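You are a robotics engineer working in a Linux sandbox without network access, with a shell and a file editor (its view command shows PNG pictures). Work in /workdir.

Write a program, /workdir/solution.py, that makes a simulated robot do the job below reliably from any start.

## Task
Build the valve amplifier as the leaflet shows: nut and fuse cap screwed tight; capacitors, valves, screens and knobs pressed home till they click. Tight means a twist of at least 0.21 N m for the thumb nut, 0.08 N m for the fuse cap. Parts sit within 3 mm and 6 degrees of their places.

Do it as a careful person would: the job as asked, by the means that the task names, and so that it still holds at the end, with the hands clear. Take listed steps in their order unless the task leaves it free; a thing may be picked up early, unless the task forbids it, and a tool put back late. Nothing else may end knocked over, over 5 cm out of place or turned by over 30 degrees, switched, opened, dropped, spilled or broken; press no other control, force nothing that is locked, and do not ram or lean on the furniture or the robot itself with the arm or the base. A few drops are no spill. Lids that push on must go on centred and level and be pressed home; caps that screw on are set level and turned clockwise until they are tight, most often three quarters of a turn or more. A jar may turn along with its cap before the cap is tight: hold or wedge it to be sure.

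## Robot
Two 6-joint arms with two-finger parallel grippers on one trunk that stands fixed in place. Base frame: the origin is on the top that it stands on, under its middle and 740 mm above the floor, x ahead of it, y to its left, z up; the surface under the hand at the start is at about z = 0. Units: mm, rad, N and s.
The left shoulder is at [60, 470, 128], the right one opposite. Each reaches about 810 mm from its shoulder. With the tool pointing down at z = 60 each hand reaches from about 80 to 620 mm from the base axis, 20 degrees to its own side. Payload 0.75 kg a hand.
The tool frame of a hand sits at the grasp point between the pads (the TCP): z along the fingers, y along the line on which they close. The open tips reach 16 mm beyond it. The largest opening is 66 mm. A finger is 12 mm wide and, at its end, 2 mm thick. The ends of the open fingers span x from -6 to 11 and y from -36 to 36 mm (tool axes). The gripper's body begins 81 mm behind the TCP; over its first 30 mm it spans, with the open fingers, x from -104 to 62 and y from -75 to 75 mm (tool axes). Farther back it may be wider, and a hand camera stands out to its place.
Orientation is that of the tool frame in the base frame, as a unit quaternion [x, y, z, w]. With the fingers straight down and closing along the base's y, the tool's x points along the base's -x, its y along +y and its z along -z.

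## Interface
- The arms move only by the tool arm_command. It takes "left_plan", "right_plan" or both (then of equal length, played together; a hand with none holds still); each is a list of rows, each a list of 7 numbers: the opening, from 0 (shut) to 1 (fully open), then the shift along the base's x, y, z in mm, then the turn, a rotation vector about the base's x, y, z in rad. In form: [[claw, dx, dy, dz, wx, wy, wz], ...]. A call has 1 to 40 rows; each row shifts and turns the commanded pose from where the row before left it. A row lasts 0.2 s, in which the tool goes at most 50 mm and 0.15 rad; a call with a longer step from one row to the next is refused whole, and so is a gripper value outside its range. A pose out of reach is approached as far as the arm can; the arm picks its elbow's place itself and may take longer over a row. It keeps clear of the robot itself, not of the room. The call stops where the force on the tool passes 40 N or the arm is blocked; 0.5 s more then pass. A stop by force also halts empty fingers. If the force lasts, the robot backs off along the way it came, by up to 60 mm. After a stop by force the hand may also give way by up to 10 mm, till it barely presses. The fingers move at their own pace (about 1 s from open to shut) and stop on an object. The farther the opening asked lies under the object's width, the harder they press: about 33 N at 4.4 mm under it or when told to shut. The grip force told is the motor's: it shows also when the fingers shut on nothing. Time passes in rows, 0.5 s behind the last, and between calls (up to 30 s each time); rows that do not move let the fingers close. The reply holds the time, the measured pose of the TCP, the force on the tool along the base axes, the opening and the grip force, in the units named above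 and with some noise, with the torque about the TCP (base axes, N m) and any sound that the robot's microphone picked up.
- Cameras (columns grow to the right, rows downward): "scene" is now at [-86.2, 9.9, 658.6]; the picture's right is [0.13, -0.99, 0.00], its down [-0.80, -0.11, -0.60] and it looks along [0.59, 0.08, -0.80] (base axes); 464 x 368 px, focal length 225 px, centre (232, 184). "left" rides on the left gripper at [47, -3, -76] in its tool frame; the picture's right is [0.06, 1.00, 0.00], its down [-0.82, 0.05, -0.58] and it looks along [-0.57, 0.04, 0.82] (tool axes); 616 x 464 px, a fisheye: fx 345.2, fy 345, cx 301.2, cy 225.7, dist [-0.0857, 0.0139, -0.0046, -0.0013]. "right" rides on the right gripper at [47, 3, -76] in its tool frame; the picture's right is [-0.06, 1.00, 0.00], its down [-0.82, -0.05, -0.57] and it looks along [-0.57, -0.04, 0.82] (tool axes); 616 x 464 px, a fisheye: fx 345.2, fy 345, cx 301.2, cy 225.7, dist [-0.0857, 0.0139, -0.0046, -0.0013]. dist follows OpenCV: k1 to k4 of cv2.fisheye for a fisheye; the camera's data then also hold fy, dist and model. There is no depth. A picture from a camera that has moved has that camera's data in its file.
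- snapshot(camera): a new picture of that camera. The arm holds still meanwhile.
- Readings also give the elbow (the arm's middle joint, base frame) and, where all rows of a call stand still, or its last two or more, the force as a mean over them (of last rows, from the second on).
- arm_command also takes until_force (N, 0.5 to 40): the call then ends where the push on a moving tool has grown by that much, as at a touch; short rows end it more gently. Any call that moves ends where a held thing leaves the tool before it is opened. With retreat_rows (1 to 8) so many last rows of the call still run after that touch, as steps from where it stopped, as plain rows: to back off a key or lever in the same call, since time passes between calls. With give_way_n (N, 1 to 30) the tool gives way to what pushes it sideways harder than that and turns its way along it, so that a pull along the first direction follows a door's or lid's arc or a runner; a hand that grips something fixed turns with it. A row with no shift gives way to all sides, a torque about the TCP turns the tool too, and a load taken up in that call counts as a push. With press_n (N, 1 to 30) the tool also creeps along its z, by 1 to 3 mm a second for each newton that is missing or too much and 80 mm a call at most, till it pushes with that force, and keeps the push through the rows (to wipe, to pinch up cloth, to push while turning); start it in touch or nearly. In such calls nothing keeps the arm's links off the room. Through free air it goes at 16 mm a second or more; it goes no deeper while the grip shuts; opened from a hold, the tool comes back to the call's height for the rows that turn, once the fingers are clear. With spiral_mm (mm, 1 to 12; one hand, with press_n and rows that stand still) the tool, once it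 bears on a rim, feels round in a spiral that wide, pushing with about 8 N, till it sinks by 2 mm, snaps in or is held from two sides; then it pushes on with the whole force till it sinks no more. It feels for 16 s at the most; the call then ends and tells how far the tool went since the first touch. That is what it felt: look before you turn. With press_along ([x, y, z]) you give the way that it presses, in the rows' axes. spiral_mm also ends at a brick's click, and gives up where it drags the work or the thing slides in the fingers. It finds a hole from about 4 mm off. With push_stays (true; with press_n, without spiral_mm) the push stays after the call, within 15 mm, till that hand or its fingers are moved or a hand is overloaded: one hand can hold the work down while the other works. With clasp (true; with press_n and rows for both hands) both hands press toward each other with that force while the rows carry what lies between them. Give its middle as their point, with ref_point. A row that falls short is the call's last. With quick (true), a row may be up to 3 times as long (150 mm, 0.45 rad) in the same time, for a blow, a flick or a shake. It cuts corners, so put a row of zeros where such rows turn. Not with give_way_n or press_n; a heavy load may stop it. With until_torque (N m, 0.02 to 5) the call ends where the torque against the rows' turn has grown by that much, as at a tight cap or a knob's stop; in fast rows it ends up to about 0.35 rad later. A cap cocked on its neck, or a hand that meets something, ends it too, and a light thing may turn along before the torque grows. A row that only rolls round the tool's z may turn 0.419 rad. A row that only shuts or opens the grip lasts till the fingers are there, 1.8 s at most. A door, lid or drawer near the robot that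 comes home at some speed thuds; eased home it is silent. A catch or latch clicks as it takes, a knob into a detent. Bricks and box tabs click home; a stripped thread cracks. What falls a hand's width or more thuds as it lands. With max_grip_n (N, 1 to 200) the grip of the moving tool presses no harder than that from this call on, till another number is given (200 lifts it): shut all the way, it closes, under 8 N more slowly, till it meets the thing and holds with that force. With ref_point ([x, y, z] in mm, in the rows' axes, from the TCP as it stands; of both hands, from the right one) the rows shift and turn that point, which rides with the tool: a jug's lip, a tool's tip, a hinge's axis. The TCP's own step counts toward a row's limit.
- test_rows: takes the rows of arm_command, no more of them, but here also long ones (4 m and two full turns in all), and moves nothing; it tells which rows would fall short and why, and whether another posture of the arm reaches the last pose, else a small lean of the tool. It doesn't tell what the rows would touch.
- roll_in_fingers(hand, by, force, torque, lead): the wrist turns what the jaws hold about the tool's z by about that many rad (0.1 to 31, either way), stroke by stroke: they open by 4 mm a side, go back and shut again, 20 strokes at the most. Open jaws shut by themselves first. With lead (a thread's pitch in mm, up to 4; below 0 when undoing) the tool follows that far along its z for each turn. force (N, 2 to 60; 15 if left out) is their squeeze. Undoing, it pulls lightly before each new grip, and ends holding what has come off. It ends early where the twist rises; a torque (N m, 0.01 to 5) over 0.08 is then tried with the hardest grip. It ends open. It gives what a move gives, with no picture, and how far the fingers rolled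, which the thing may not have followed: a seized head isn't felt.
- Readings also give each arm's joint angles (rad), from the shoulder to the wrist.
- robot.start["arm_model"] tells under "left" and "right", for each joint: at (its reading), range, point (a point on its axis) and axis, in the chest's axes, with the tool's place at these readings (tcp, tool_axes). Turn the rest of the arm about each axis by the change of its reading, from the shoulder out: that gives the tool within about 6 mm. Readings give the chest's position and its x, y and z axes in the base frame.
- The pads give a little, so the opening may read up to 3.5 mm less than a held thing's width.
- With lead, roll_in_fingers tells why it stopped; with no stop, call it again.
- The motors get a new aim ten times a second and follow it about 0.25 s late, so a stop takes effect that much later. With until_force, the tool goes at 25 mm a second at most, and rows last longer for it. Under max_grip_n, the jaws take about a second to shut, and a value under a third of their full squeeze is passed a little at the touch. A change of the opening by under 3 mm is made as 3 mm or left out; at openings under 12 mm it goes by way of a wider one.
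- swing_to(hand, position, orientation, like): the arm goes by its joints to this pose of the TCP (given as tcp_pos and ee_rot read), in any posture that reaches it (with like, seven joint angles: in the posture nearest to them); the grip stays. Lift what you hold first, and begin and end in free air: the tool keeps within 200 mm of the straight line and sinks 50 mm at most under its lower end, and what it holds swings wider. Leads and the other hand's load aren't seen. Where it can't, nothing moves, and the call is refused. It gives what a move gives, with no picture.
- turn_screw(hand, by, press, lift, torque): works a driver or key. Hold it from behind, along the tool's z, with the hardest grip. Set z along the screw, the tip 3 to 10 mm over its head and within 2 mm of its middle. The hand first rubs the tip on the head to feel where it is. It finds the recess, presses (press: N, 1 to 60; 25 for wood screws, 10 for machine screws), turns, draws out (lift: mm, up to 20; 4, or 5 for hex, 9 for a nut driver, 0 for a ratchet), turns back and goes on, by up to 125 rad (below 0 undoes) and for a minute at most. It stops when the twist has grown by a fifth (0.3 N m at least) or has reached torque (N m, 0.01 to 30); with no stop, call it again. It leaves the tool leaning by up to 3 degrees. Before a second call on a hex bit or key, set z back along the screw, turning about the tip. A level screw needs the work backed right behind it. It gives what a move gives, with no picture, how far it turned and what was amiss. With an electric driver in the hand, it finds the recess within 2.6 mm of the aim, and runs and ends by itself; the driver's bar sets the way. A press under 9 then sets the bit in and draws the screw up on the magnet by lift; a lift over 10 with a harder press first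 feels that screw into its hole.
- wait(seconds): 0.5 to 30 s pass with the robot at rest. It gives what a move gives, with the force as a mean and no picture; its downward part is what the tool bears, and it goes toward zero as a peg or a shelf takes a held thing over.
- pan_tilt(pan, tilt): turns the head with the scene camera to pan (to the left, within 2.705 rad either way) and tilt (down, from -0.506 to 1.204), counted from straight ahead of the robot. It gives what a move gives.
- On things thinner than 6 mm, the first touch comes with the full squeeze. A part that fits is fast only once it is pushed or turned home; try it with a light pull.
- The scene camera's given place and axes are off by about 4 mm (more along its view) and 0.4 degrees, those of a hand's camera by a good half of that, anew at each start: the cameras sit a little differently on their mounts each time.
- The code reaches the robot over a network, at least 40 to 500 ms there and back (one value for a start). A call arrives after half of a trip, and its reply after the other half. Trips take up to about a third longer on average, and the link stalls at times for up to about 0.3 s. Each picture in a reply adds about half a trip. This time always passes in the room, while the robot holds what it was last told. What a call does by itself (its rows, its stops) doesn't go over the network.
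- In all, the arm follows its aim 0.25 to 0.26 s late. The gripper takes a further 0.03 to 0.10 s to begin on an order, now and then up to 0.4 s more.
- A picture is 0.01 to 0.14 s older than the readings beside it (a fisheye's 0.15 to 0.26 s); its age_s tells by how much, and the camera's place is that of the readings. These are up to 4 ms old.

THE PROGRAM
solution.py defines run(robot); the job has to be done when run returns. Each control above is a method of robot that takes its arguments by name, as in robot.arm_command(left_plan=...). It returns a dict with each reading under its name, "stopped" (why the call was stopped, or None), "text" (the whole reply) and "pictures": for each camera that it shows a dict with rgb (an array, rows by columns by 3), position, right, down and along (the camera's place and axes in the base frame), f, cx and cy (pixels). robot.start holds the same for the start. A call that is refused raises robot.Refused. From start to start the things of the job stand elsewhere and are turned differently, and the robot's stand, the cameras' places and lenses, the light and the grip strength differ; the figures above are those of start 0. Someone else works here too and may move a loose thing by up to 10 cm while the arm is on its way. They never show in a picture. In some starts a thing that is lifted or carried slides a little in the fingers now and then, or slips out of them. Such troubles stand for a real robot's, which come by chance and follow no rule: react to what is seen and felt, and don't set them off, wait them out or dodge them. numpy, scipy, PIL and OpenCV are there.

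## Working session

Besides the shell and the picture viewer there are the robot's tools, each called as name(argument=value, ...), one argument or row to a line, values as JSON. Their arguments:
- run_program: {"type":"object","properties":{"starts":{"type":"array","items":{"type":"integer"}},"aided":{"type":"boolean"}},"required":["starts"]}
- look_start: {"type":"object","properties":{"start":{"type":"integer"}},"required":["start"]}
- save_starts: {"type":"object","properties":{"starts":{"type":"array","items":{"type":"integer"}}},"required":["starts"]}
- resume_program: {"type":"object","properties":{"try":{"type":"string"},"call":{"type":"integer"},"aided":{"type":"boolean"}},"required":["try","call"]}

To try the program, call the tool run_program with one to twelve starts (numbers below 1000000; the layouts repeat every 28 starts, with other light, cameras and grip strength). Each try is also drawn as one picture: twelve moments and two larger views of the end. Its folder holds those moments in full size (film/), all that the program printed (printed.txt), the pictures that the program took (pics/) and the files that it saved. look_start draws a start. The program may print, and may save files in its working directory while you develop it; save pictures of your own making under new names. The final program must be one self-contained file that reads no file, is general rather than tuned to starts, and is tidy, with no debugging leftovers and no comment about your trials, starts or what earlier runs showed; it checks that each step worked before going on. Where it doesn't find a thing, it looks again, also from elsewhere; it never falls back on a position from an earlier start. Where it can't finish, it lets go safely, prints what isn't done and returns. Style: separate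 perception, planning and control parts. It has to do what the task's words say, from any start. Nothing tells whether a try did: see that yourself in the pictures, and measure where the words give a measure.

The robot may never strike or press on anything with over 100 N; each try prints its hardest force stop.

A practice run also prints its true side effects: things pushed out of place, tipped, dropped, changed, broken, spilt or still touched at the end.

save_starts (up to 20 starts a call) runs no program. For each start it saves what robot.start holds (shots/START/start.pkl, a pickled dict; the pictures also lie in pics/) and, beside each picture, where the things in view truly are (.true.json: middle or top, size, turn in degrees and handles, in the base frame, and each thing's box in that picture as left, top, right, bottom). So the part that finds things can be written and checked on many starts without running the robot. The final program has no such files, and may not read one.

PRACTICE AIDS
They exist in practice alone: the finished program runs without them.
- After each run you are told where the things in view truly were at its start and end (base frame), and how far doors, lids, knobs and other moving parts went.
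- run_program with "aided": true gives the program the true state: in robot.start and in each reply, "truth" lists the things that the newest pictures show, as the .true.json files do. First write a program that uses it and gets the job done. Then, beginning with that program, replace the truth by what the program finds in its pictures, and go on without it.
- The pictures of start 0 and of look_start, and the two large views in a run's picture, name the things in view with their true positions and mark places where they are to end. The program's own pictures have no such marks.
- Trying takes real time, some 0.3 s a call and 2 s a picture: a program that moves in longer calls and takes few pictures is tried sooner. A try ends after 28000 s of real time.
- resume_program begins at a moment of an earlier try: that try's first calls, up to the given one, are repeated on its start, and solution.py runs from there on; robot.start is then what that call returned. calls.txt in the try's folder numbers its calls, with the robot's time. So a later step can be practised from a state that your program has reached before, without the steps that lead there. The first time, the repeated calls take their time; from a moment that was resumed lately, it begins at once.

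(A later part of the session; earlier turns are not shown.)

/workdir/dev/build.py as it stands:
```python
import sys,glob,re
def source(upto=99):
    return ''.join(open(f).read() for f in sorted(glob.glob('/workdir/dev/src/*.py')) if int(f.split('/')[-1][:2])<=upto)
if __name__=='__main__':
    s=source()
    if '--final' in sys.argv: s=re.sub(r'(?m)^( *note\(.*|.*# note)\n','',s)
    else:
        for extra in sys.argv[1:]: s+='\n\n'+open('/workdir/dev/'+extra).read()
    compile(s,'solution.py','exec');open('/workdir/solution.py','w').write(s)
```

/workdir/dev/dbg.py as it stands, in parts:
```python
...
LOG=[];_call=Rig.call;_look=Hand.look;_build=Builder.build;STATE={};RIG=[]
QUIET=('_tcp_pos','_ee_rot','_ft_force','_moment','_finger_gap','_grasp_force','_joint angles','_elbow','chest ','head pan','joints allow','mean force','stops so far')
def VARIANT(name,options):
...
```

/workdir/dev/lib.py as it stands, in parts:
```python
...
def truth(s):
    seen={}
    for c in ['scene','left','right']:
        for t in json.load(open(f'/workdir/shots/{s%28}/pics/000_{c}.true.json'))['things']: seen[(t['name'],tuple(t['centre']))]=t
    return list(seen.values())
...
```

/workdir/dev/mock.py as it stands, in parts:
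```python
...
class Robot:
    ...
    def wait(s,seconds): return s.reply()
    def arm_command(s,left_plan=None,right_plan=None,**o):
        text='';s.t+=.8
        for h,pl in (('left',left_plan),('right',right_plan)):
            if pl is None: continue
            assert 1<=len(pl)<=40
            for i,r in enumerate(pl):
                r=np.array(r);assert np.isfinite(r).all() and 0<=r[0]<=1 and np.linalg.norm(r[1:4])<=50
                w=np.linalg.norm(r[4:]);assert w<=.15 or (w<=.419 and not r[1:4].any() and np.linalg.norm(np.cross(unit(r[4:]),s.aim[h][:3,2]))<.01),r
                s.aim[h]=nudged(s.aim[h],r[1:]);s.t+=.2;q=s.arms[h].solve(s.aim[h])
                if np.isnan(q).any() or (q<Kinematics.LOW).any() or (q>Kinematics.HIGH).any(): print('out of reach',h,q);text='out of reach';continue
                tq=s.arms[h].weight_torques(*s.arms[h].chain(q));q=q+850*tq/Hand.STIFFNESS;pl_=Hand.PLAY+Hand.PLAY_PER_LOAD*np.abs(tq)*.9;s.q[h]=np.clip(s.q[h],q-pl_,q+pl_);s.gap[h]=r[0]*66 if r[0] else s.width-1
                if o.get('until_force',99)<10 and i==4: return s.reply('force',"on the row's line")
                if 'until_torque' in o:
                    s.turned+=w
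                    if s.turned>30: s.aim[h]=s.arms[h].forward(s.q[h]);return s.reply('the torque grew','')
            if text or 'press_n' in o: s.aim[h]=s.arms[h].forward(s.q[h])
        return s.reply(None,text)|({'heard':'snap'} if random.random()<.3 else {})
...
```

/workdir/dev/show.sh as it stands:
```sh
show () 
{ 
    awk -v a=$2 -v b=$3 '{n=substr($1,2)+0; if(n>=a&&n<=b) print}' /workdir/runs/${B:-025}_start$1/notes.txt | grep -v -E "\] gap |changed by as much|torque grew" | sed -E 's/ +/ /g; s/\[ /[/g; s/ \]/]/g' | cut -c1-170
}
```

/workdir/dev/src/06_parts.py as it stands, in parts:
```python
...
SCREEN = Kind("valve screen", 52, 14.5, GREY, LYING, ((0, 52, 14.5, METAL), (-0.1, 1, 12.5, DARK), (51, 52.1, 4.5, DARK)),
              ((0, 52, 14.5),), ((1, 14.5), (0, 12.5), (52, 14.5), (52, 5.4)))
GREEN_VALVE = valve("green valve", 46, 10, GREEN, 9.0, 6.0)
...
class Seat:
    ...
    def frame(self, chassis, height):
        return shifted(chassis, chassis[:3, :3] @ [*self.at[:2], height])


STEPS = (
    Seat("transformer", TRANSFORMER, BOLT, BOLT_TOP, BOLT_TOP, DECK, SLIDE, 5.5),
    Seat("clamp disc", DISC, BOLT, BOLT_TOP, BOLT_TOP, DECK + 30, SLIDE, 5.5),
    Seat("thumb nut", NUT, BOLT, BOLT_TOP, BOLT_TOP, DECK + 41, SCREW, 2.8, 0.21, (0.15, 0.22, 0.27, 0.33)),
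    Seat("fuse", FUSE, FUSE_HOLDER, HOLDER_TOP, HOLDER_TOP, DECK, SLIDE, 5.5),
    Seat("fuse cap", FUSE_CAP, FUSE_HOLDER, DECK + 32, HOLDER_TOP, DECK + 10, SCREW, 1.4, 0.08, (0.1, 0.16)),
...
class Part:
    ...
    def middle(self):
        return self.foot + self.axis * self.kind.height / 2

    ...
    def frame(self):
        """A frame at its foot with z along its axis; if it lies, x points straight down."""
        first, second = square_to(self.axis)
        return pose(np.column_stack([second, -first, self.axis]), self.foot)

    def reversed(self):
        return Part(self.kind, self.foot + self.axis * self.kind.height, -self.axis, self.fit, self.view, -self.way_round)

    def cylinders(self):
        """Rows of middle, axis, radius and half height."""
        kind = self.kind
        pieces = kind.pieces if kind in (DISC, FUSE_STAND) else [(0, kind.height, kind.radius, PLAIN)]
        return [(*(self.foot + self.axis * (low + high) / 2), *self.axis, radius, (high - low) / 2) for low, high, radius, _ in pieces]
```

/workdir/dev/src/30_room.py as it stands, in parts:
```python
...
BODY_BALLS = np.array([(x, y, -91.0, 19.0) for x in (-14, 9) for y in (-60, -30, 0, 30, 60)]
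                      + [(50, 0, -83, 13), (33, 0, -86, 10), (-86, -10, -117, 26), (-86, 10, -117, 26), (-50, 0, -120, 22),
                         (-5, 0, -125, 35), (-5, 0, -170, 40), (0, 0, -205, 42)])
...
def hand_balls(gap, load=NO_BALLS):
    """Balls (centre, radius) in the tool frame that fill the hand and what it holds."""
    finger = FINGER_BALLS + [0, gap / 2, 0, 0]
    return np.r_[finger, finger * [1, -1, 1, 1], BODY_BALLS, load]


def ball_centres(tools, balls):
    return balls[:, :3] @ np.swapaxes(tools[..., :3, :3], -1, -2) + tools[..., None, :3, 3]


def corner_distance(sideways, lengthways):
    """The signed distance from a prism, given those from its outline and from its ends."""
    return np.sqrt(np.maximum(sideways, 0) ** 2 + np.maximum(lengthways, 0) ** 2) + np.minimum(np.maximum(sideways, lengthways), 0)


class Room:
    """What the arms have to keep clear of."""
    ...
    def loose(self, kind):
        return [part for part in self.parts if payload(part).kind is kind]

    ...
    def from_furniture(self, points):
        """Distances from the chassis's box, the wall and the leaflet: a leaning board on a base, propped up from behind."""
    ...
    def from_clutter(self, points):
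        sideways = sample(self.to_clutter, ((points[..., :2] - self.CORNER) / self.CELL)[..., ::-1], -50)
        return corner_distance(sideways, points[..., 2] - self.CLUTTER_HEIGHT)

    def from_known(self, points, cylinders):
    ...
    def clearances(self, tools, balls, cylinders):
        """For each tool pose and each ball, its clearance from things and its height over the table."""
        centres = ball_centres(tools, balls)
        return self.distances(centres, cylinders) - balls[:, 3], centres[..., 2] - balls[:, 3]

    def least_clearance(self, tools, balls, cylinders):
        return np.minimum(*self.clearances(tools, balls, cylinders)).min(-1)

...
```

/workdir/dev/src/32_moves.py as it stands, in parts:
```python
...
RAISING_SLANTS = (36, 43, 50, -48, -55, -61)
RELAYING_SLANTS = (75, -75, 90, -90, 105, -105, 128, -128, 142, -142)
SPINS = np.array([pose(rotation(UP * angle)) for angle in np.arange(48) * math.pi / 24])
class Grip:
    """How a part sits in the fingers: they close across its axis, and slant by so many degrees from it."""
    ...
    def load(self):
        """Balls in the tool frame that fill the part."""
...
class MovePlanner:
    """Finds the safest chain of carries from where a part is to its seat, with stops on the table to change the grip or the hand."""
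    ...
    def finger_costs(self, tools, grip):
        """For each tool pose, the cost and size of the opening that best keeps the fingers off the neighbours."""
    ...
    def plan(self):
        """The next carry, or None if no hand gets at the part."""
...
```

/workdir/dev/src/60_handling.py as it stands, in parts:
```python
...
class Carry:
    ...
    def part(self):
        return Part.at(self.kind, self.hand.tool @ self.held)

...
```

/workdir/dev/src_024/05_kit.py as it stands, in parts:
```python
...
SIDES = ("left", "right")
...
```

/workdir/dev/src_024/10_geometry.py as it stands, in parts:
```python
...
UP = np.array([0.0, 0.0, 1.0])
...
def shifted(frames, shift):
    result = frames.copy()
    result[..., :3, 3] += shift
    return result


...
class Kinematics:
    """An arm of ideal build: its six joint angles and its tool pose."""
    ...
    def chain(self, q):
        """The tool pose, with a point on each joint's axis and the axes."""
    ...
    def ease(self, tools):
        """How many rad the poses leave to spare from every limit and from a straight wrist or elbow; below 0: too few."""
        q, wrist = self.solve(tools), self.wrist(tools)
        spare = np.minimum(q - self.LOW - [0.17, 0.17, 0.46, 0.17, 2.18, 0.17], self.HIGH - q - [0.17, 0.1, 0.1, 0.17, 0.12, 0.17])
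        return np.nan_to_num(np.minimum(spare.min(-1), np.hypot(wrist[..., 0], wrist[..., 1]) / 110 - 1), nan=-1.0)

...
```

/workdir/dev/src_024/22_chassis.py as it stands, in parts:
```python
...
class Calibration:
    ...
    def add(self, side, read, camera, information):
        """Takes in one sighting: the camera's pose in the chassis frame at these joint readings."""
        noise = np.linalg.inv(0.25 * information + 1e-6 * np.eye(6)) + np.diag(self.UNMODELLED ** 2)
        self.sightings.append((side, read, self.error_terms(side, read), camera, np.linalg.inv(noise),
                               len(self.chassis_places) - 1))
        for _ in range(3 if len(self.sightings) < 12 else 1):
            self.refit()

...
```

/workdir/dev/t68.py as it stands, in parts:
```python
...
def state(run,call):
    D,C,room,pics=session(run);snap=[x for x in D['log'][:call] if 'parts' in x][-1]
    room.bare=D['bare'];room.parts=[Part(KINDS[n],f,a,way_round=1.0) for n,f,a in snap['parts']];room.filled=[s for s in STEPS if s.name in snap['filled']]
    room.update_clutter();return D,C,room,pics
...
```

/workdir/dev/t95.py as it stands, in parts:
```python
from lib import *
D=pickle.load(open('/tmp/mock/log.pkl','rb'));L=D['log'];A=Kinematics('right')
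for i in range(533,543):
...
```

```bash
cd /workdir/dev; cat > t103.py <<'E'
from t68 import *
for run,call,kind in (('025_start374',475,GREEN_VALVE),('025_start379',849,SCREEN)):
    D,C,room,pics=state(run,call-3);part=room.loose(kind)[0];seat=[s for s in STEPS if s not in room.filled and s.kind is kind][0]
    print(run,part.middle,part.axis,'leaflet',room.leaflet[:2,3],room.leaflet[:2,0],'wall',room.wall)
    print('furn',room.from_furniture(part.middle[None]),'clutter',room.from_clutter(part.middle[None]),[(p.kind.name,p.middle) for p in room.parts if p is not part and np.linalg.norm(p.middle-part.middle)<90])
    for rev in (False,True):
      pt=part.reversed() if rev else part
      if rev and kind is not SCREEN: continue
      P=MovePlanner(room,pt,seat,[]);P.cylinders=room.cylinders(without=part);m=P.plan();print('plan',rev,m and (m.side,m.grip.slant,m.cost))
      for side in SIDES:
        arm=C.arms[side]
        for slant in RAISING_SLANTS+RELAYING_SLANTS:
            grip=Grip(kind,slant);tools=pt.frame@SPINS@grip.tool
            roll=np.abs(tools[...,2,1]);us=(tools[...,2,2]<(-0.55 if slant>0 else -0.45))&(roll<0.51)
            if not us.any(): continue
            tools=tools[us];ease=np.minimum(arm.ease(tools),arm.ease(shifted(tools,UP*50))+0.05)
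            ok=ease>-.1
            if not ok.any(): continue
            ce=ball_centres(tools,BODY_BALLS);r=BODY_BALLS[:,3]
            kn=(room.from_known(ce,P.cylinders)-r).min(-1);cl=(room.from_clutter(ce)-r).min(-1);wl=(room.wall-ce[...,0]-r).min(-1)
            ra=(room.from_furniture(ce+UP*50*np.array([.5,1])[:,None,None,None])-r).min((0,2));fc=P.finger_costs(tools,grip)[0]
            i=np.argmax(np.where(ok,np.min([kn,cl,ra],0),-999))
            print('  ',side,slant,'ease %.2f known %.0f clutter %.0f wall %.0f raised %.0f fing %.1f'%(ease[i],kn[i],cl[i],wl[i],ra[i],fc[i]))
E
python3 t103.py; grep -a "look\|plan" ../runs/025_start374/notes.txt | awk '{n=substr($1,2)+0; if(n>=465&&n<=480) print}' | cut -c1-170; grep -a "look\|plan" ../runs/025_start379/notes.txt | awk '{n=substr($1,2)+0; if(n>=835&&n<=880) print}' | cut -c1-170
```

```text
025_start374 [660.35 314.31  10.  ] [ 0.99 -0.15  0.  ] leaflet [510.58  49.7 ] [ 1.   -0.09] wall 738.5803738110874
furn [66.69] clutter [290.62] []
plan False ('left', -128, np.float64(115.61581438507477))
   left 105 ease -0.09 known 29 clutter 162 wall 29 raised 29 fing inf
   left -105 ease 0.17 known -9 clutter 209 wall -9 raised -11 fing 0.0
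   left 128 ease 0.16 known 36 clutter 156 wall 70 raised 38 fing inf
   left -128 ease 0.17 known 39 clutter 156 wall 40 raised 39 fing inf
   left 142 ease -0.02 known -18 clutter 215 wall 106 raised -21 fing inf
   left -142 ease -0.01 known 31 clutter 160 wall 77 raised 33 fing inf
025_start379 [ 594.43 -162.83   14.5 ] [ 1.    0.02 -0.  ] leaflet [529.3   74.19] [1.   0.04] wall 739.2995128510785
furn [29.89] clutter [341.75] []
plan False None
   right 90 ease -0.05 known 10 clutter 211 wall 79 raised 15 fing inf
   right -90 ease 0.12 known 9 clutter 218 wall 24 raised 11 fing inf
   right 105 ease 0.06 known 11 clutter 211 wall 105 raised 23 fing inf
   right -105 ease 0.35 known 16 clutter 207 wall 59 raised 25 fing inf
   right 128 ease 0.01 known 28 clutter 203 wall 146 raised 42 fing inf
   right -128 ease 0.02 known 27 clutter 206 wall 121 raised 40 fing inf
   right 142 ease -0.09 known 16 clutter 172 wall 170 raised 18 fing inf
   right -142 ease -0.10 known 38 clutter 172 wall 158 raised 45 fing inf
plan True ('right', 50, np.float64(54.93685851156827))
   right 36 ease 0.02 known 25 clutter 187 wall 173 raised 41 fing inf
   right 43 ease -0.06 known 36 clutter 190 wall 155 raised 48 fing 21.2
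   right 50 ease -0.02 known 38 clutter 196 wall 136 raised 50 fing 16.3
   right -48 ease -0.05 known 23 clutter 192 wall 163 raised 34 fing inf
   right -55 ease -0.08 known 39 clutter 184 wall 151 raised 53 fing inf
   right -61 ease 0.08 known 35 clutter 196 wall 140 raised 47 fing inf
   right 75 ease 0.38 known 22 clutter 205 wall 69 raised 31 fing inf
   right -75 ease 0.05 known 19 clutter 205 wall 115 raised 31 fing inf
   right 90 ease 0.18 known 9 clutter 215 wall 34 raised 14 fing inf
   right -90 ease -0.07 known 13 clutter 205 wall 89 raised 20 fing inf
[475 1126s] look green valve lying fit 0.83 view 1.00 way 2.22 13.23 moved [ 2.2 -2.2  0. ] turn 0.49
```

```bash
cd /workdir/runs; for d in 02[0-5]_start*; do s=${d##*start}; echo -n "$d:$((s%28)) "; done; echo; grep -a -B1 -A0 "plan.*\[ *59[0-9]\.[0-9]* *-1[67]" 0*/notes.txt | cut -c1-200 | head; cd ../dev; python3 - <<'E'
from lib import *
D=load('025_start379')
for e in D['log'][:60]:
    pass
for t in truth(15):
    if 'screen' in t['name']: print(t)
E
```

```text
020_start319:11 021_start308:0 022_start308:0 023_start319:11 024_start321:13 024_start322:14 024_start323:15 024_start324:16 024_start327:19 024_start330:22 024_start331:23 024_start333:25 024_start335:27 024_start341:5 024_start345:9 024_start346:10 025_start364:0 025_start367:3 025_start369:5 025_start373:9 025_start374:10 025_start376:12 025_start379:15 025_start380:16 025_start384:20 025_start386:22 025_start389:25 025_start391:27 
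[471 948s] plan left -105 66.27 10.00 [662.9 312.3  10. ] [ 1.  -0.1  0. ] -> (([420., 260.,  10.]), 'lying')
024_start323/notes.txt-[748 1552s] look valve screen lying fit 0.85 view 1.00 way 0.92 2.83 moved [-0.7 -0.5  0. ] turn 0.39
024_start323/notes.txt:[748 1552s] plan right -128 53.67 10.00 [ 593.8 -166.9   14.5] [1. 0. 0.] -> (([ 460. , -220. ,   14.5]), 'lying')
[876 1755s] search valve screen 2000 []
[906 1820s] search valve screen 2000 [(([ 591.7, -164.3,   14.5]), 'lying', np.float64(0.53))]
[936 1883s] search valve screen 2000 [(([ 591.3, -163.6,   14.5]), 'lying', np.float64(0.48))]
{'name': 'valve screen', 'centre': [325.0, -257.0, 15.0], 'size': [29.0, 29.0, 52.0], 'yaw': 64.0, 'tilt': 90, 'foot_top_z': [0.0, 29.0], 'box': [214, 83, 271, 126]}
{'name': 'valve screen', 'centre': [118.0, 292.0, 15.0], 'size': [29.0, 29.0, 52.0], 'yaw': 121.0, 'tilt': 90, 'foot_top_z': [0.0, 29.0], 'box': [587, -9, 601, 11]}
{'name': 'valve screen', 'centre': [591.0, -169.0, 15.0], 'size': [29.0, 29.0, 52.0], 'yaw': -179.0, 'tilt': 90, 'foot_top_z': [0.0, 29.0], 'box': [328, 267, 351, 307]}
```

```bash
cd /workdir/dev; cat > t104.py <<'E'
from t68 import *
for run,call,kind,true in (('025_start374',476,GREEN_VALVE,[658,318]),('025_start379',849,SCREEN,[591,-169])):
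    D,C,room,pics=state(run,call-3);part=room.loose(kind)[0];seat=[s for s in STEPS if s not in room.filled and s.kind is kind][0]
    print(run,part.middle,'leaflet',room.leaflet[:2,3],room.leaflet[:2,0])
    P=MovePlanner(room,part,seat,[])
    for side in SIDES:
        arm=C.arms[side]
        for slant in (-142,-128,-116,-105,-90,-75,-61,-55,-48,36,43,50,61,75,90,105,116,128,142):
            grip=Grip(kind,slant);tools=part.frame@SPINS@grip.tool
            roll=tools[...,2,1];us=(tools[...,2,2]<-0.4)&(abs(roll)<0.72)
            tools=tools[us];roll=roll[us]
            if not us.any(): continue
            ease=np.minimum(arm.ease(tools),arm.ease(shifted(tools,UP*50))+0.05)
            body=room.least_clearance(tools,BODY_BALLS,P.cylinders);th,tb=room.clearances(tools,hand_balls(grip.width+6)[:28],P.cylinders)
            s=['r%.0f e%.2f b%.0f f%.1f t%.1f'%(np.degrees(np.arcsin(roll[i])),ease[i],body[i],th[i].min(),tb[i].min()) for i in range(len(tools)) if ease[i]>-.1 and body[i]>-3 and th[i].min()>-7 and tb[i].min()>-2.5]
            if s: print('  ',side,slant,' | '.join(s))
E
python3 t104.py; sed -n 1,33p src/24_table.py
```

```text
025_start374 [660.35 314.31  10.  ] leaflet [510.58  49.7 ] [ 1.   -0.09]
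   left -142 r-30 e-0.01 b13 f49.8 t-2.0
   left -128 r-30 e0.17 b29 f50.6 t-2.3 | r-23 e0.10 b26 f49.5 t-0.8 | r-15 e0.06 b14 f42.8 t0.8 | r-8 e0.05 b2 f36.8 t2.5
   left -116 r-23 e0.33 b11 f50.0 t-1.2 | r-15 e0.34 b14 f46.6 t0.3 | r-8 e0.34 b3 f39.8 t2.1
   left 116 r22 e-0.06 b28 f49.8 t-2.0
   left 128 r22 e0.09 b24 f47.7 t-2.0 | r15 e-0.07 b13 f41.3 t-0.4
025_start379 [ 594.43 -162.83   14.5 ] leaflet [529.3   74.19] [1.   0.04]
   right -142 r15 e-0.03 b21 f-4.1 t1.7 | r22 e-0.10 b20 f-0.1 t-0.3
   right -128 r15 e0.02 b27 f-3.8 t1.7
   right -116 r15 e0.30 b14 f-3.7 t1.9 | r22 e0.20 b18 f3.0 t-0.2 | r30 e0.13 b25 f9.8 t-2.0
   right -105 r15 e0.29 b-1 f-2.5 t2.3 | r22 e0.33 b5 f4.6 t0.3 | r30 e0.35 b16 f11.9 t-1.6
   right -90 r30 e0.12 b9 f13.8 t-0.7 | r38 e0.15 b24 f16.4 t-2.4
   right 90 r-30 e-0.05 b10 f13.5 t-0.7
   right 105 r-15 e0.18 b7 f-3.0 t1.6 | r-23 e0.06 b11 f3.9 t-0.4
   right 116 r-15 e0.28 b20 f-3.0 t0.6 | r-22 e0.14 b23 f3.0 t-1.4
   right 128 r-15 e0.01 b28 f-3.5 t-0.1


# =====================================================================================================
# Perception: the leaflet and the wall
# =====================================================================================================

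def find_leaflet(picture, chassis):
    """The frame of the leaflet's lower edge (x towards its back), which stands behind the chassis."""
    width, height = LEAFLET_SIZE
    across, up = np.linspace(-width / 2, width / 2, 30), np.linspace(0, height, 20)
    border = np.array([(y, h, 0, s) for y in across for h, s in ((0, -1), (height, 1))]
                      + [(s * width / 2, h, s, 0) for h in up for s in (-1, 1)])
    flat = np.r_[border[:, :2] - 5 * border[:, 2:], border[:, :2] + 7 * border[:, 2:]]
    points = np.c_[flat[:, 1] * math.sin(LEAFLET_LEAN), flat[:, 0], flat[:, 1] * math.cos(LEAFLET_LEAN)]
    white = np.log(cv2.dilate(picture.smooth.min(-1), np.ones((2, 2))))

    def score(guesses):
        turned = points @ Rotation.from_rotvec(-guesses[:, 2:] * UP).as_matrix()
        sides = sample(white, picture.project(turned + np.c_[guesses[:, :2], np.zeros(len(guesses))][:, None]))
        return np.clip(sides[:, :len(border)] - sides[:, len(border):], -0.3, 0.3).sum(1)

    middle = np.array([530.0, chassis[1, 3], 0.0])
    guesses = middle + np.random.default_rng(0).uniform(-1, 1, (8000, 3)) * [130, 220, 0.2]
    (x, y, yaw), _ = climb(score, guesses, np.array([8, 12, 0.03]))
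    return pose(rotation(UP * yaw), [x, y, 0])


def find_wall(picture, leaflet):
    """How far ahead the wall is at which the table ends behind the leaflet."""
    ahead, aside = np.arange(170, 310, 3.0), np.arange(-560, 560, 6.0)
    points = leaflet[:3, 3] + np.stack(np.meshgrid(ahead, aside[np.abs(aside) > LEAFLET_SIZE[0] / 2], [0], indexing="ij"), -1)[:, :, 0]
    tint = sample(blueness(picture), picture.project(points))
    return points[2:-2][np.clip(tint[4:] - tint[:-4], -0.1, 0.3).sum(1).argmax(), 0, 0]
```

```bash
cd /workdir/dev; . ./show.sh; show 364 660 760 | grep -v "track\|in hand" | head -60; show 386 660 700 | head -40
```

```text
[660 1575s] heard: snap
[660 1575s] push 20 [-0.6 1. -2.5] [1.3 -1.6 23.8] 27.30
[665 1582s] ===== screen V3
[667 1588s] look valve screen lying fit 0.93 view 1.00 way 1.36 3.00 moved [-0.9 -0.7 0.] turn 2.84
[667 1588s] plan left 36 29.56 10.00 [167. 353.1 14.5] [0.6 0.8 0.] -> (([220., 340., 26.]), 'standing')
[668 1591s] left hand out of reach, approached as far as the arm can: row 5 (row 5: the arm would meet the robot's body; short by 9.0 mm and 0.122 rad)
[668 1591s] TRAVEL STOP 22
[671 1598s] left hand out of reach, approached as far as the arm can: row 2 (row 2: the arm would meet the robot's body; short by 4.0 mm and 0.0 rad)
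[672 1599s] left hand out of reach, approached as far as the arm can: row 1 (row 1: the arm would meet the robot's body; short by 3.0 mm and 0.0 rad)
[674 1602s] settled 4 [-1.6 -0.3 -0.6] [-0. 0.3 -0.2]
[675 1604s] left hand out of reach, approached as far as the arm can: row 3 (row 3: the arm would meet the robot's body; short by 8.0 mm and 0.0 rad)
[676 1605s] left hand out of reach, approached as far as the arm can: row 3 (row 3: the arm would meet the robot's body; short by 3.0 mm and 0.0 rad)
[676 1605s] at False [-1.6 0.4 -24.] [-0.3 0.3 3.7]
[677 1606s] left hand out of reach, approached as far as the arm can: row 2 (row 2: the arm would meet the robot's body; short by 4.0 mm and 0.0 rad)
[677 1606s] at False [-1.6 0.4 -24.] [0.4 0.4 2.8]
[679 1610s] settled 1 [-1.3 0.9 -2.1] [0.1 0.2 -0.1]
[680 1612s] left hand out of reach, approached as far as the arm can: row 2 (row 2: the arm would meet the robot's body; short by 6.0 mm and 0.0 rad)
[681 1612s] left hand out of reach, approached as far as the arm can: row 1 (row 1: the arm would meet the robot's body; short by 3.0 mm and 0.017 rad)
[681 1612s] at False [-1.5 0.7 -35.2] [1.7 0.4 2.7]
[682 1614s] left hand out of reach, approached as far as the arm can: row 4 (row 4: the arm would meet the robot's body; short by 4.0 mm and 0.0 rad)
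[682 1614s] at False [-1.7 1. -26.4] [-0.1 -0.5 3.3]
[683 1616s] left hand out of reach, approached as far as the arm can: row 2 (row 2: the arm would meet the robot's body; short by 5.0 mm and 0.0 rad)
[683 1616s] TROUBLE the fingers do not get down beside the valve screen
[688 1624s] look valve screen lying fit 0.92 view 1.00 way 3.00 3.00 moved [-0.5 0.3 0.] turn 0.59
[688 1624s] plan left 43 30.59 10.00 [166.5 353.4 14.5] [0.6 0.8 0.] -> (([220., 340., 26.]), 'standing')
[689 1627s] left hand out of reach, approached as far as the arm can: row 5 (row 5: the arm would meet the robot's body; short by 7.0 mm and 0.07 rad)
[689 1627s] TRAVEL STOP 22
[692 1633s] settled 1 [-1.4 -0.1 -3.4] [0.1 0. -0.]
[693 1634s] left hand out of reach, approached as far as the arm can: row 2 (row 2: the arm would meet the robot's body; short by 7.0 mm and 0.0 rad)
[694 1636s] left hand out of reach, approached as far as the arm can: row 1 (row 1: the arm would meet the robot's body; short by 4.0 mm and 0.017 rad)
[694 1636s] at False [-0. -0.1 -36.4] [0.5 0.5 0.9]
[695 1637s] left hand out of reach, approached as far as the arm can: row 4 (row 4: the arm would meet the robot's body; short by 5.0 mm and 0.0 rad)
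[695 1637s] at False [-0.6 -0.2 -29.1] [1.3 1. 2.6]
[696 1639s] settled 0 [1.5 1. -1.7] [0.4 -0.5 0.2]
[697 1640s] left hand out of reach, approached as far as the arm can: row 2 (row 2: the arm would meet the robot's body; short by 8.0 mm and 0.0 rad)
[698 1642s] left hand out of reach, approached as far as the arm can: row 3 (row 3: the arm would meet the robot's body; short by 5.0 mm and 0.0 rad)
[698 1642s] at False [0.4 1.3 -33.3] [1.8 0.5 3.3]
[699 1643s] left hand out of reach, approached as far as the arm can: row 2 (row 2: the arm would meet the robot's body; short by 4.0 mm and 0.0 rad)
[699 1643s] at False [0.6 1.3 -33.2] [0.7 0.7 3.]
[700 1645s] TROUBLE the fingers do not get down beside the valve screen
[705 1652s] look valve screen lying fit 0.92 view 1.00 way 3.00 3.00 moved [0.1 -0.3 0.] turn 0.54
[705 1652s] plan left 36 41.96 10.00 [166.6 353.1 14.5] [0.6 0.8 0.] -> (([220., 340., 26.]), 'standing')
[706 1657s] left hand out of reach, approached as far as the arm can: row 5 (row 5: the arm would meet the robot's body; short by 8.0 mm and 0.105 rad)
[706 1657s] TRAVEL STOP 22
[712 1668s] settled 4 [-1.6 0.6 -1.3] [0.2 0.1 0.1]
[713 1669s] left hand out of reach, approached as far as the arm can: row 2 (row 2: the arm would meet the robot's body; short by 6.0 mm and 0.0 rad)
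[714 1671s] left hand out of reach, approached as far as the arm can: row 3 (row 3: the arm would meet the robot's body; short by 3.0 mm and 0.0 rad)
[714 1671s] at False [-2.9 0.2 -31.7] [0.5 0.6 3.5]
[715 1672s] left hand out of reach, approached as far as the arm can: row 3 (row 3: the arm would meet the robot's body; short by 3.0 mm and 0.0 rad)
[715 1672s] at False [-3.3 0.3 -25.7] [2.1 0.4 2.1]
[716 1674s] left hand out of reach, approached as far as the arm can: row 2 (row 2: the arm would meet the robot's body; short by 5.0 mm and 0.0 rad)
[717 1675s] left hand out of reach, approached as far as the arm can: row 2 (row 2: the arm would meet the robot's body; short by 8.0 mm and 0.017 rad)
[718 1677s] left hand out of reach, approached as far as the arm can: row 2 (row 2: the arm would meet the robot's body; short by 8.0 mm and 0.017 rad)
[719 1678s] left hand out of reach, approached as far as the arm can: row 2 (row 2: the arm would meet the robot's body; short by 9.0 mm and 0.017 rad)
[720 1679s] left hand out of reach, approached as far as the arm can: row 2 (row 2: the arm would meet the robot's body; short by 7.0 mm and 0.0 rad)
[721 1681s] left hand out of reach, approached as far as the arm can: row 2 (row 2: the arm would meet the robot's body; short by 6.0 mm and 0.017 rad)
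[721 1681s] settled 4 [-2.2 -0.5 3.4] [-0.3 0.9 -0.3]
[722 1682s] left hand out of reach, approached as far as the arm can: row 2 (row 2: the arm would meet the robot's body; short by 6.0 mm and 0.0 rad)
[723 1683s] left hand out of reach, approached as far as the arm can: row 2 (row 2: the arm would meet the robot's body; short by 4.0 mm and 0.0 rad)
[723 1683s] at False [-2. -0.6 -30.2] [2.9 0.1 -0.4]
[664 1641s] search valve screen 150 [(([78.9, 148.3, 14.5]), 'lying', np.float64(0.66))]
[667 1653s] look valve screen lying fit 0.95 view 1.00 way 0.00 2.00 moved [-3.2 1.4 0.] turn 2.30
[667 1653s] plan right 50 27.09 10.00 [75.7 149.7 14.5] [-0.7 -0.7 0.] -> (([60., 180., 26.]), 'standing')
[668 1656s] right hand out of reach, approached as far as the arm can: row 3 (row 3: the arm would meet the robot's body; short by 8.0 mm and 0.07 rad)
[668 1656s] TRAVEL STOP 22
[669 1658s] right hand out of reach, approached as far as the arm can: row 1 (row 1: the arm would meet the robot's body; short by 4.0 mm and 0.0 rad)
[670 1659s] right hand out of reach, approached as far as the arm can: row 1 (row 1: the arm would meet the robot's body; short by 5.0 mm and 0.052 rad)
[670 1659s] TRAVEL STOP 45
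[671 1660s] right hand out of reach, approached as far as the arm can: row 1 (row 1: the arm would meet the robot's body; short by 5.0 mm and 0.017 rad)
[672 1661s] right hand out of reach, approached as far as the arm can: row 1 (row 1: the arm would meet the robot's body; short by 4.0 mm and 0.052 rad)
[672 1661s] TRAVEL STOP 70
[673 1662s] right hand out of reach, approached as far as the arm can: row 1 (row 1: the arm would meet the robot's body; short by 4.0 mm and 0.017 rad)
[673 1662s] TROUBLE the right arm finds no free way
[676 1666s] right hand out of reach, approached as far as the arm can: row 1 (row 1: the arm would meet the robot's body; short by 7.0 mm and 0.017 rad)
[678 1669s] look valve screen lying fit 0.92 view 1.00 way 2.00 3.00 moved [0.1 0.2 0.] turn 0.80
[678 1669s] plan right 43 28.08 10.00 [75.8 149.8 14.5] [-0.7 -0.7 0.] -> (([60., 180., 26.]), 'standing')
[679 1673s] right hand out of reach, approached as far as the arm can: row 3 (row 3: the arm would meet the robot's body; short by 14.0 mm and 0.14 rad)
[679 1673s] TRAVEL STOP 22
[680 1674s] right hand out of reach, approached as far as the arm can: row 1 (row 1: the arm would meet the robot's body; short by 5.0 mm and 0.0 rad)
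[681 1676s] right hand out of reach, approached as far as the arm can: row 1 (row 1: the arm would meet the robot's body; short by 5.0 mm and 0.052 rad)
[681 1676s] TRAVEL STOP 45
[682 1677s] right hand out of reach, approached as far as the arm can: row 1 (row 1: the arm would meet the robot's body; short by 5.0 mm and 0.017 rad)
[683 1678s] right hand out of reach, approached as far as the arm can: row 1 (row 1: the arm would meet the robot's body; short by 6.0 mm and 0.052 rad)
[683 1678s] TRAVEL STOP 70
[684 1679s] right hand out of reach, approached as far as the arm can: row 1 (row 1: the arm would meet the robot's body; short by 5.0 mm and 0.017 rad)
[684 1679s] TROUBLE the right arm finds no free way
[687 1682s] right hand out of reach, approached as far as the arm can: row 1 (row 1: the arm would meet the robot's body; short by 8.0 mm and 0.017 rad)
[690 1693s] look valve screen lying fit 0.95 view 1.00 way 3.00 3.00 moved [2.2 -0.3 0.] turn 0.55
[690 1693s] plan left 50 31.23 16.00 [78. 149.6 14.5] [-0.7 -0.7 0.] -> (([100., 220., 26.]), 'standing')
[691 1697s] settled 0 [-0.8 -0.4 -3.2] [0.1 -0.3 0.2]
[693 1702s] at False [0.2 -0.6 -1.] [-0.5 -1.5 2.5]
[694 1704s] taken [-20.3 -0.8 29.1] [43.9 0. -36.8]
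[697 1713s] settled 1 [-1.4 -0.5 -0.] [-0.2 -0.3 0.]
[698 1716s] touch z off 0.80 [-0.2 -0.9 0.5]
```

```bash
cd /workdir/dev; cat > t105.py <<'E'
from lib import *
import glob,os
rows=[]
A={s:Kinematics(s) for s in SIDES}
for d in sorted(glob.glob('/workdir/runs/0[12]*_start*')):
    if not os.path.exists(d+'/log.pkl'): continue
    try: L=pickle.load(open(d+'/log.pkl','rb'))['log']
    except Exception: continue
    for i,e in enumerate(L):
        if e['kind']!='arm_command' or 'args' not in e: continue
        for s in SIDES:
            if s+'_plan' in e['args'] and s+'_joint angles' in e['o']:
                q=np.array(e['o'][s+'_joint angles'])[[0,1,3,4,5,6]];t=e.get('text','')
                rows.append((d.split('/')[-1],i+1,s,q,e['o'][s+'_finger_gap'],'body' if "robot's body" in t else 'self' if 'would meet' in t else 'ok',t[:160]))
pickle.dump(rows,open('postures.pkl','wb'))
import collections
print(collections.Counter((r[0],r[2],r[5]) for r in rows if r[5]!='ok'))
print(set(r[6].split('(row')[1][3:50] for r in rows if 'out of reach' in r[6] and '(row' in r[6]).__len__())
import re
print(collections.Counter(re.sub(r'[\d.]+','',r[6].split('(row')[1].split(';')[0]) for r in rows if 'out of reach' in r[6] and '(row' in r[6]))
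E
python3 t105.py; cat > t106.py <<'E'
from lib import *
rows=pickle.load(open('postures.pkl','rb'));A={s:Kinematics(s) for s in SIDES}
np.set_printoptions(precision=0,suppress=True,linewidth=190)
seen=set()
for r in rows:
    if r[5]=='ok': continue
    T,p,a=A[r[2]].chain(r[3]);key=(r[0],r[2],tuple((T[:3,3]/25).round()))
    if key in seen: continue
    seen.add(key)
    c=ball_centres(T,BODY_BALLS);best=[]
    for x,y,rad,top in Room.ROBOT_POSTS:
        dd=corner_distance(np.hypot(c[:,0]-x,c[:,1]-y)-rad,c[:,2]-top)-BODY_BALLS[:,3];best.append((dd.min(),dd.argmin(),(x,y,rad,top)))
    b=min(best);fore=p[2]+np.linspace(0,1,30)[:,None]*(p[4]-p[2]);df=np.hypot(fore[:,0]+8,fore[:,1])
    print(r[0],r[1],r[2],'tcp',T[:3,3],'wrist',p[4],'elbow',p[2],'hand %.0f ball %d'%b[:2],b[2],c[b[1]],'forearm-axis %.0f at'%df.min(),fore[df.argmin()])
E
python3 t106.py
```

```text
Counter({('025_start364', 'left', 'body'): 30, ('015_start108', 'left', 'body'): 24, ('024_start324', 'right', 'body'): 17, ('025_start386', 'right', 'body'): 14, ('015_start101', 'left', 'body'): 10, ('015_start116', 'left', 'body'): 9, ('025_start386', 'left', 'body'): 6, ('024_start327', 'left', 'body'): 5})
13
Counter({" : the arm would meet the robot's body": 115, ' : the arm is stretched': 13, ' : joint  at its end ( is at the shoulder)': 2})
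015_start101 747 left tcp [113. 315.  43.] wrist [-36. 276. 170.] elbow [ 32. 414. 427.] hand -1 ball 9 (60, 470, 98, 215) [ 36. 357. 109.] forearm-axis 277 at [-36. 276. 170.]
015_start101 760 left tcp [105. 319.  72.] wrist [-45. 282. 198.] elbow [ 46. 445. 433.] hand -4 ball 9 (60, 470, 98, 215) [ 29. 362. 137.] forearm-axis 284 at [-45. 282. 198.]
015_start108 763 left tcp [165. 387. 101.] wrist [164. 380. 301.] elbow [-51. 566. 396.] hand -16 ball 10 (60, 470, 98, 215) [115. 392. 184.] forearm-axis 417 at [164. 380. 301.]
015_start108 765 left tcp [164. 388. 100.] wrist [163. 381. 299.] elbow [-52. 567. 396.] hand -17 ball 10 (60, 470, 98, 215) [114. 393. 182.] forearm-axis 418 at [163. 381. 299.]
015_start108 780 left tcp [160. 381. 100.] wrist [154. 370. 300.] elbow [-40. 577. 397.] hand -14 ball 10 (60, 470, 98, 215) [108. 386. 182.] forearm-axis 404 at [154. 370. 300.]
015_start116 487 left tcp [218. 492.  49.] wrist [245. 358. 195.] elbow [ 88. 453. 432.] hand 2 ball 5 (60, 470, 98, 215) [170. 425. 121.] forearm-axis 438 at [218. 375. 236.]
024_start324 260 right tcp [ 52. -56.  55.] wrist [161. -86. 220.] elbow [  99. -323.  393.] hand 46 ball 10 (0, 0, 45, 105) [ 57. -59. 151.] forearm-axis 189 at [161. -86. 220.]
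024_start327 231 left tcp [160. 360.  92.] wrist [281. 372. 251.] elbow [ 64. 468. 434.] hand 31 ball 10 (60, 470, 98, 215) [173. 383. 186.] forearm-axis 457 at [176. 419. 339.]
024_start327 236 left tcp [147. 356.  57.] wrist [269. 356. 215.] elbow [ 87. 455. 432.] hand 34 ball 10 (60, 470, 98, 215) [158. 363. 153.] forearm-axis 445 at [206. 390. 290.]
025_start364 668 left tcp [197. 393.  76.] wrist [317. 424. 232.] elbow [ 96. 464. 432.] hand 34 ball 5 (60, 470, 98, 215) [206. 432. 177.] forearm-axis 475 at [ 96. 464. 432.]
025_start364 671 left tcp [174. 367.  50.] wrist [298. 469. 169.] elbow [139. 470. 423.] hand 9 ball 0 (60, 470, 98, 215) [182. 440. 132.] forearm-axis 492 at [139. 470. 423.]
025_start364 689 left tcp [190. 378.  69.] wrist [294. 422. 234.] elbow [ 74. 467. 434.] hand 18 ball 0 (60, 470, 98, 215) [188. 427. 168.] forearm-axis 474 at [ 89. 464. 420.]
025_start386 73 left tcp [ 80. 322.  41.] wrist [106. 291. 236.] elbow [ 49. 513. 431.] hand 12 ball 9 (60, 470, 98, 215) [125. 359. 133.] forearm-axis 313 at [106. 291. 236.]
025_start386 668 right tcp [ 44. 111.  90.] wrist [ -5.  91. 283.] elbow [  30. -207.  280.] hand 21 ball 17 (-8, 0, 28, 700) [ -6.  91. 288.] forearm-axis 14 at [  6.  -1. 282.]
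025_start386 679 right tcp [ 30. 104.  78.] wrist [ -3.  95. 275.] elbow [  30. -203.  274.] hand 24 ball 10 (-8, 0, 28, 700) [-18.  65. 153.] forearm-axis 15 at [  7.   3. 275.]
```

```bash
cd /workdir/dev; cat > t107.py <<'E'
from lib import *
rows=pickle.load(open('postures.pkl','rb'));A={s:Kinematics(s) for s in SIDES}
np.set_printoptions(precision=0,suppress=True,linewidth=190)
seen=set();out=[]
for r in rows:
    T,p,a=A[r[2]].chain(r[3]);sh=A[r[2]].shoulder
    if np.hypot(*(T[:2,3]-sh[:2]))>230: continue
    key=(r[0],r[2],r[5],tuple((T[:3,3]/30).round()))
    if key in seen: continue
    seen.add(key);B=hand_balls(r[4]);c=ball_centres(T,B)
    dd=corner_distance(np.hypot(c[:,0]-sh[0],c[:,1]-sh[1])-98,c[:,2]-215)-B[:,3];i=dd.argmin()
    db=dd[28:].min();rel=(c[i]-sh*[1,1,0])*[1,A[r[2]].sign,1]
    out.append((db,r[5],r[0][2:],r[1],r[2][0],'fing %.0f'%dd[:28].min(),'ball',28+dd[28:].argmin()-28,(c[28+dd[28:].argmin()]-sh*[1,1,0])*[1,A[r[2]].sign,1],'az %.0f'%np.degrees(-r[3][0]),'q',np.degrees(r[3][1:])))
out.sort(key=lambda x:x[0])
for o in out:
    if o[0]<24 or o[1]!='ok': print('%.0f'%o[0],*o[1:])
print(len(out),np.histogram([o[0] for o in out if o[1]=='ok'],[-30,0,10,20,30,40,50,60])[0])
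E
python3 t107.py
```

```text
-29 ok 5_start101 91 r fing 10 ball 10 [ 23. -79. 179.] az -72 q [-41. 150.   2.  71.  -4.]
-25 ok 5_start101 52 l fing 17 ball 10 [ 86.  -3. 182.] az -3 q [-40. 149.  -2.  72.   3.]
-19 ok 5_start108 807 l fing -12 ball 10 [ 88. -28. 195.] az -37 q [-42. 148.  -3.  75. -29.]
-17 ok 5_start108 775 l fing -9 ball 10 [ 54. -77. 192.] az -41 q [-41. 147.  -2.  75.  33.]
-17 ok 5_start108 804 l fing -2 ball 10 [ 89. -30. 185.] az -37 q [-41. 149.  -3.  72. -28.]
-17 body 5_start108 765 l fing -8 ball 10 [ 54. -77. 182.] az -41 q [-40. 149.  -2.  72.  32.]
-17 ok 5_start108 772 l fing -1 ball 10 [ 54. -78. 182.] az -41 q [-40. 149.  -2.  72.  33.]
-16 body 5_start108 763 l fing -7 ball 10 [ 55. -78. 184.] az -41 q [-40. 149.  -2.  72.  32.]
-7 ok 5_start101 58 l fing 35 ball 10 [104.  -5. 112.] az -4 q [-24. 156.  -2.  50.   3.]
-6 ok 5_start101 753 l fing 6 ball 9 [ -21. -109.  147.] az -116 q [ -9. 147. -36.  82. 132.]
-6 ok 5_start101 54 l fing 35 ball 10 [105.  -5. 137.] az -3 q [-29. 153.  -2.  57.   3.]
-4 ok 5_start101 93 r fing 33 ball 10 [  30. -102.  120.] az -73 q [-25. 154.   2.  53.  -3.]
-4 body 5_start101 760 l fing 7 ball 9 [ -31. -108.  137.] az -119 q [ -6. 147. -35.  81. 134.]
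-3 ok 5_start101 750 l fing 20 ball 9 [ -23. -111.  108.] az -116 q [  1. 149. -37.  73. 138.]
-3 ok 5_start105 565 r fing 28 ball 4 [  11. -114.  138.] az -111 q [-23. 154. -48.  64. -51.]
-3 ok 5_start101 98 r fing 33 ball 10 [  29. -104.  146.] az -73 q [-30. 151.   2.  59.  -2.]
-1 body 5_start101 747 l fing 11 ball 9 [ -24. -113.  109.] az -116 q [  1. 149. -37.  73. 138.]
-0 ok 5_start101 746 l fing 12 ball 9 [ -26. -114.  129.] az -116 q [ -4. 147. -36.  78. 135.]
2 ok 5_start102 694 l fing 22 ball 9 [110.  44. 195.] az 41 q [-48. 149.  47.  68.   8.]
2 ok 5_start116 509 l fing 17 ball 5 [110. -44. 117.] az -31 q [ -5. 148. -32.  72. -25.]
2 body 5_start116 487 l fing 17 ball 5 [110. -45. 121.] az -31 q [ -5. 147. -32.  73. -27.]
3 ok 5_start116 484 l fing 16 ball 5 [109. -49. 127.] az -32 q [ -7. 147. -31.  74. -26.]
3 ok 5_start105 78 l fing 39 ball 10 [ 63. -95. 180.] az -52 q [-34. 146.   4.  66.  -1.]
5 ok 5_start101 758 l fing 14 ball 4 [ -29. -118.  167.] az -120 q [ -6. 144. -32.  85. 134.]
5 ok 4_start327 163 l fing 76 ball 13 [  35. -124.  220.] az -80 q [-23. 137.   7.  65. 155.]
5 ok 5_start105 569 r fing 37 ball 4 [  34. -117.   77.] az -102 q [ -8. 159. -62.  48. -34.]
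7 ok 4_start327 193 l fing 78 ball 13 [  38. -125.  217.] az -80 q [-23. 137.   7.  65. 154.]
7 ok 5_start105 375 r fing 38 ball 5 [ 96. -78. 132.] az -72 q [-21. 155. -56.  61. 133.]
7 ok 5_start105 567 r fing 39 ball 4 [  34. -120.  106.] az -102 q [-16. 156. -55.  53. -45.]
8 ok 5_start364 686 l fing 17 ball 0 [120. -32. 170.] az -1 q [  -4.  143.   31.   88. -134.]
8 body 5_start364 676 l fing 17 ball 0 [122. -30. 122.] az -0 q [   6.  145.   32.   78. -140.]
9 body 5_start364 671 l fing 18 ball 0 [122. -30. 132.] az -0 q [   4.  144.   31.   80. -139.]
9 ok 5_start364 685 l fing 18 ball 0 [122. -31. 124.] az -0 q [   6.  144.   32.   78. -140.]
10 ok 5_start101 289 r fing 8 ball 9 [  13. -105.  243.] az -36 q [-41. 146.  44.  82. -86.]
10 ok 5_start364 670 l fing 19 ball 0 [124. -30. 132.] az -0 q [   4.  144.   31.   80. -139.]
12 ok 5_start386 83 l fing 8 ball 9 [  63. -112.  194.] az -76 q [-28. 142.   5.  76.  33.]
12 body 5_start386 73 l fing 7 ball 9 [  65. -111.  133.] az -76 q [-19. 150.   6.  60.  31.]
13 ok 5_start384 950 l fing 22 ball 10 [111. -57. 121.] az -14 q [-17. 151.   4.  57.  21.]
14 ok 5_start384 949 l fing 23 ball 10 [111. -56. 138.] az -14 q [-20. 149.   3.  61.  22.]
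14 ok 5_start386 71 l fing 10 ball 9 [  66. -113.  151.] az -76 q [-23. 148.   5.  65.  31.]
15 ok 9_start310 54 l fing 17 ball 10 [   1. -126.  147.] az -76 q [-29. 150.   2.  57.  30.]
15 ok 5_start116 498 l fing 20 ball 5 [111. -72. 156.] az -35 q [-10. 142. -27.  84. -24.]
16 ok 4_start333 239 l fing 55 ball 13 [140.   2. 195.] az -19 q [-20. 142.  -1.  61. 142.]
16 ok 5_start101 744 l fing 26 ball 4 [ -32. -129.  175.] az -120 q [ -6. 141. -33.  87. 132.]
16 ok 5_start376 790 l fing 35 ball 5 [ 87. 101. 132.] az 66 q [  -9.  146.   37.   68. -125.]
16 ok 5_start376 791 l fing 35 ball 5 [ 87. 101. 102.] az 65 q [  -2.  148.   39.   62. -130.]
17 ok 5_start364 690 l fing 28 ball 0 [126. -44. 194.] az -11 q [ -13.  138.   19.   85. -123.]
17 ok 9_start309 739 l fing 41 ball 0 [120. -60. 109.] az -46 q [-10. 151. -40.  53. -65.]
17 ok 5_start389 297 l fing 60 ball 13 [141.   1. 193.] az -19 q [-20. 142.  -1.  60. 142.]
17 ok 5_start389 285 l fing 60 ball 13 [141.  -0. 199.] az -20 q [-21. 141.  -1.  61. 143.]
18 ok 9_start310 56 l fing 20 ball 10 [   1. -129.  117.] az -76 q [-23. 153.   3.  49.  29.]
18 body 5_start364 689 l fing 29 ball 0 [128. -43. 168.] az -12 q [  -8.  140.   19.   78. -125.]
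19 ok 9_start310 76 l fing 32 ball 10 [  69. -110.  123.] az -47 q [-16. 149.   7.  56.  12.]
20 ok 4_start324 230 l fing 48 ball 10 [   7. -130.  124.] az -86 q [-14. 147.  -2.  58.   8.]
20 ok 9_start309 738 l fing 43 ball 0 [123. -60. 136.] az -46 q [-15. 148. -37.  59. -72.]
20 ok 5_start380 230 l fing 46 ball 10 [  14. -130.  124.] az -89 q [-14. 148.  -5.  58.  -2.]
21 ok 5_start115 101 l fing 52 ball 10 [ 91. -96. 190.] az -50 q [-29. 142.  -1.  68.  -6.]
21 ok 5_start116 482 l fing 28 ball 5 [116. -75. 161.] az -36 q [ -9. 140. -27.  84. -27.]
21 ok 4_start0 597 l fing 13 ball 9 [110. -29. 252.] az -28 q [-34. 135. -37.  94. 133.]
22 ok 4_start327 1004 l fing 53 ball 10 [130. -25. 112.] az -10 q [-19. 151.   8.  48. -17.]
22 ok 5_start380 229 l fing 47 ball 10 [  16. -132.  145.] az -89 q [-18. 145.  -5.  64.  -3.]
22 ok 9_start310 74 l fing 33 ball 10 [  65. -116.  150.] az -48 q [-22. 147.   7.  62.  15.]
22 ok 9_start310 63 l fing 24 ball 10 [   1. -133.  182.] az -76 q [-32. 145.   3.  65.  30.]
22 ok 4_start324 228 l fing 50 ball 10 [   9. -133.  154.] az -86 q [-18. 144.  -3.  67.   9.]
23 ok 9_start309 737 l fing 47 ball 0 [120. -71. 141.] az -49 q [-16. 147. -36.  60. -71.]
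23 ok 5_start105 80 l fing 58 ball 10 [  78. -109.  115.] az -51 q [-20. 151.   4.  47.  -1.]
23 ok 5_start364 733 l fing 30 ball 5 [  38. -135.  107.] az -78 q [  1. 143. -26.  69. -32.]
24 ok 5_start369 1108 l fing 38 ball 5 [122. -70. 109.] az -47 q [  3. 145. -37.  66. -45.]
31 body 4_start327 231 l fing 30 ball 10 [113. -87. 186.] az -24 q [-10. 138.  17.  86.  -3.]
34 body 5_start364 668 l fing 32 ball 5 [146. -38. 177.] az -10 q [ -4. 136.  15.  84. -99.]
34 body 4_start327 239 l fing 22 ball 10 [  99. -106.  137.] az -28 q [ -2. 143.  17.  75.  11.]
34 body 4_start327 236 l fing 23 ball 10 [  98. -107.  153.] az -29 q [ -6. 142.  17.  78.  12.]
897 [14 13 20 48 74 41 56]
```

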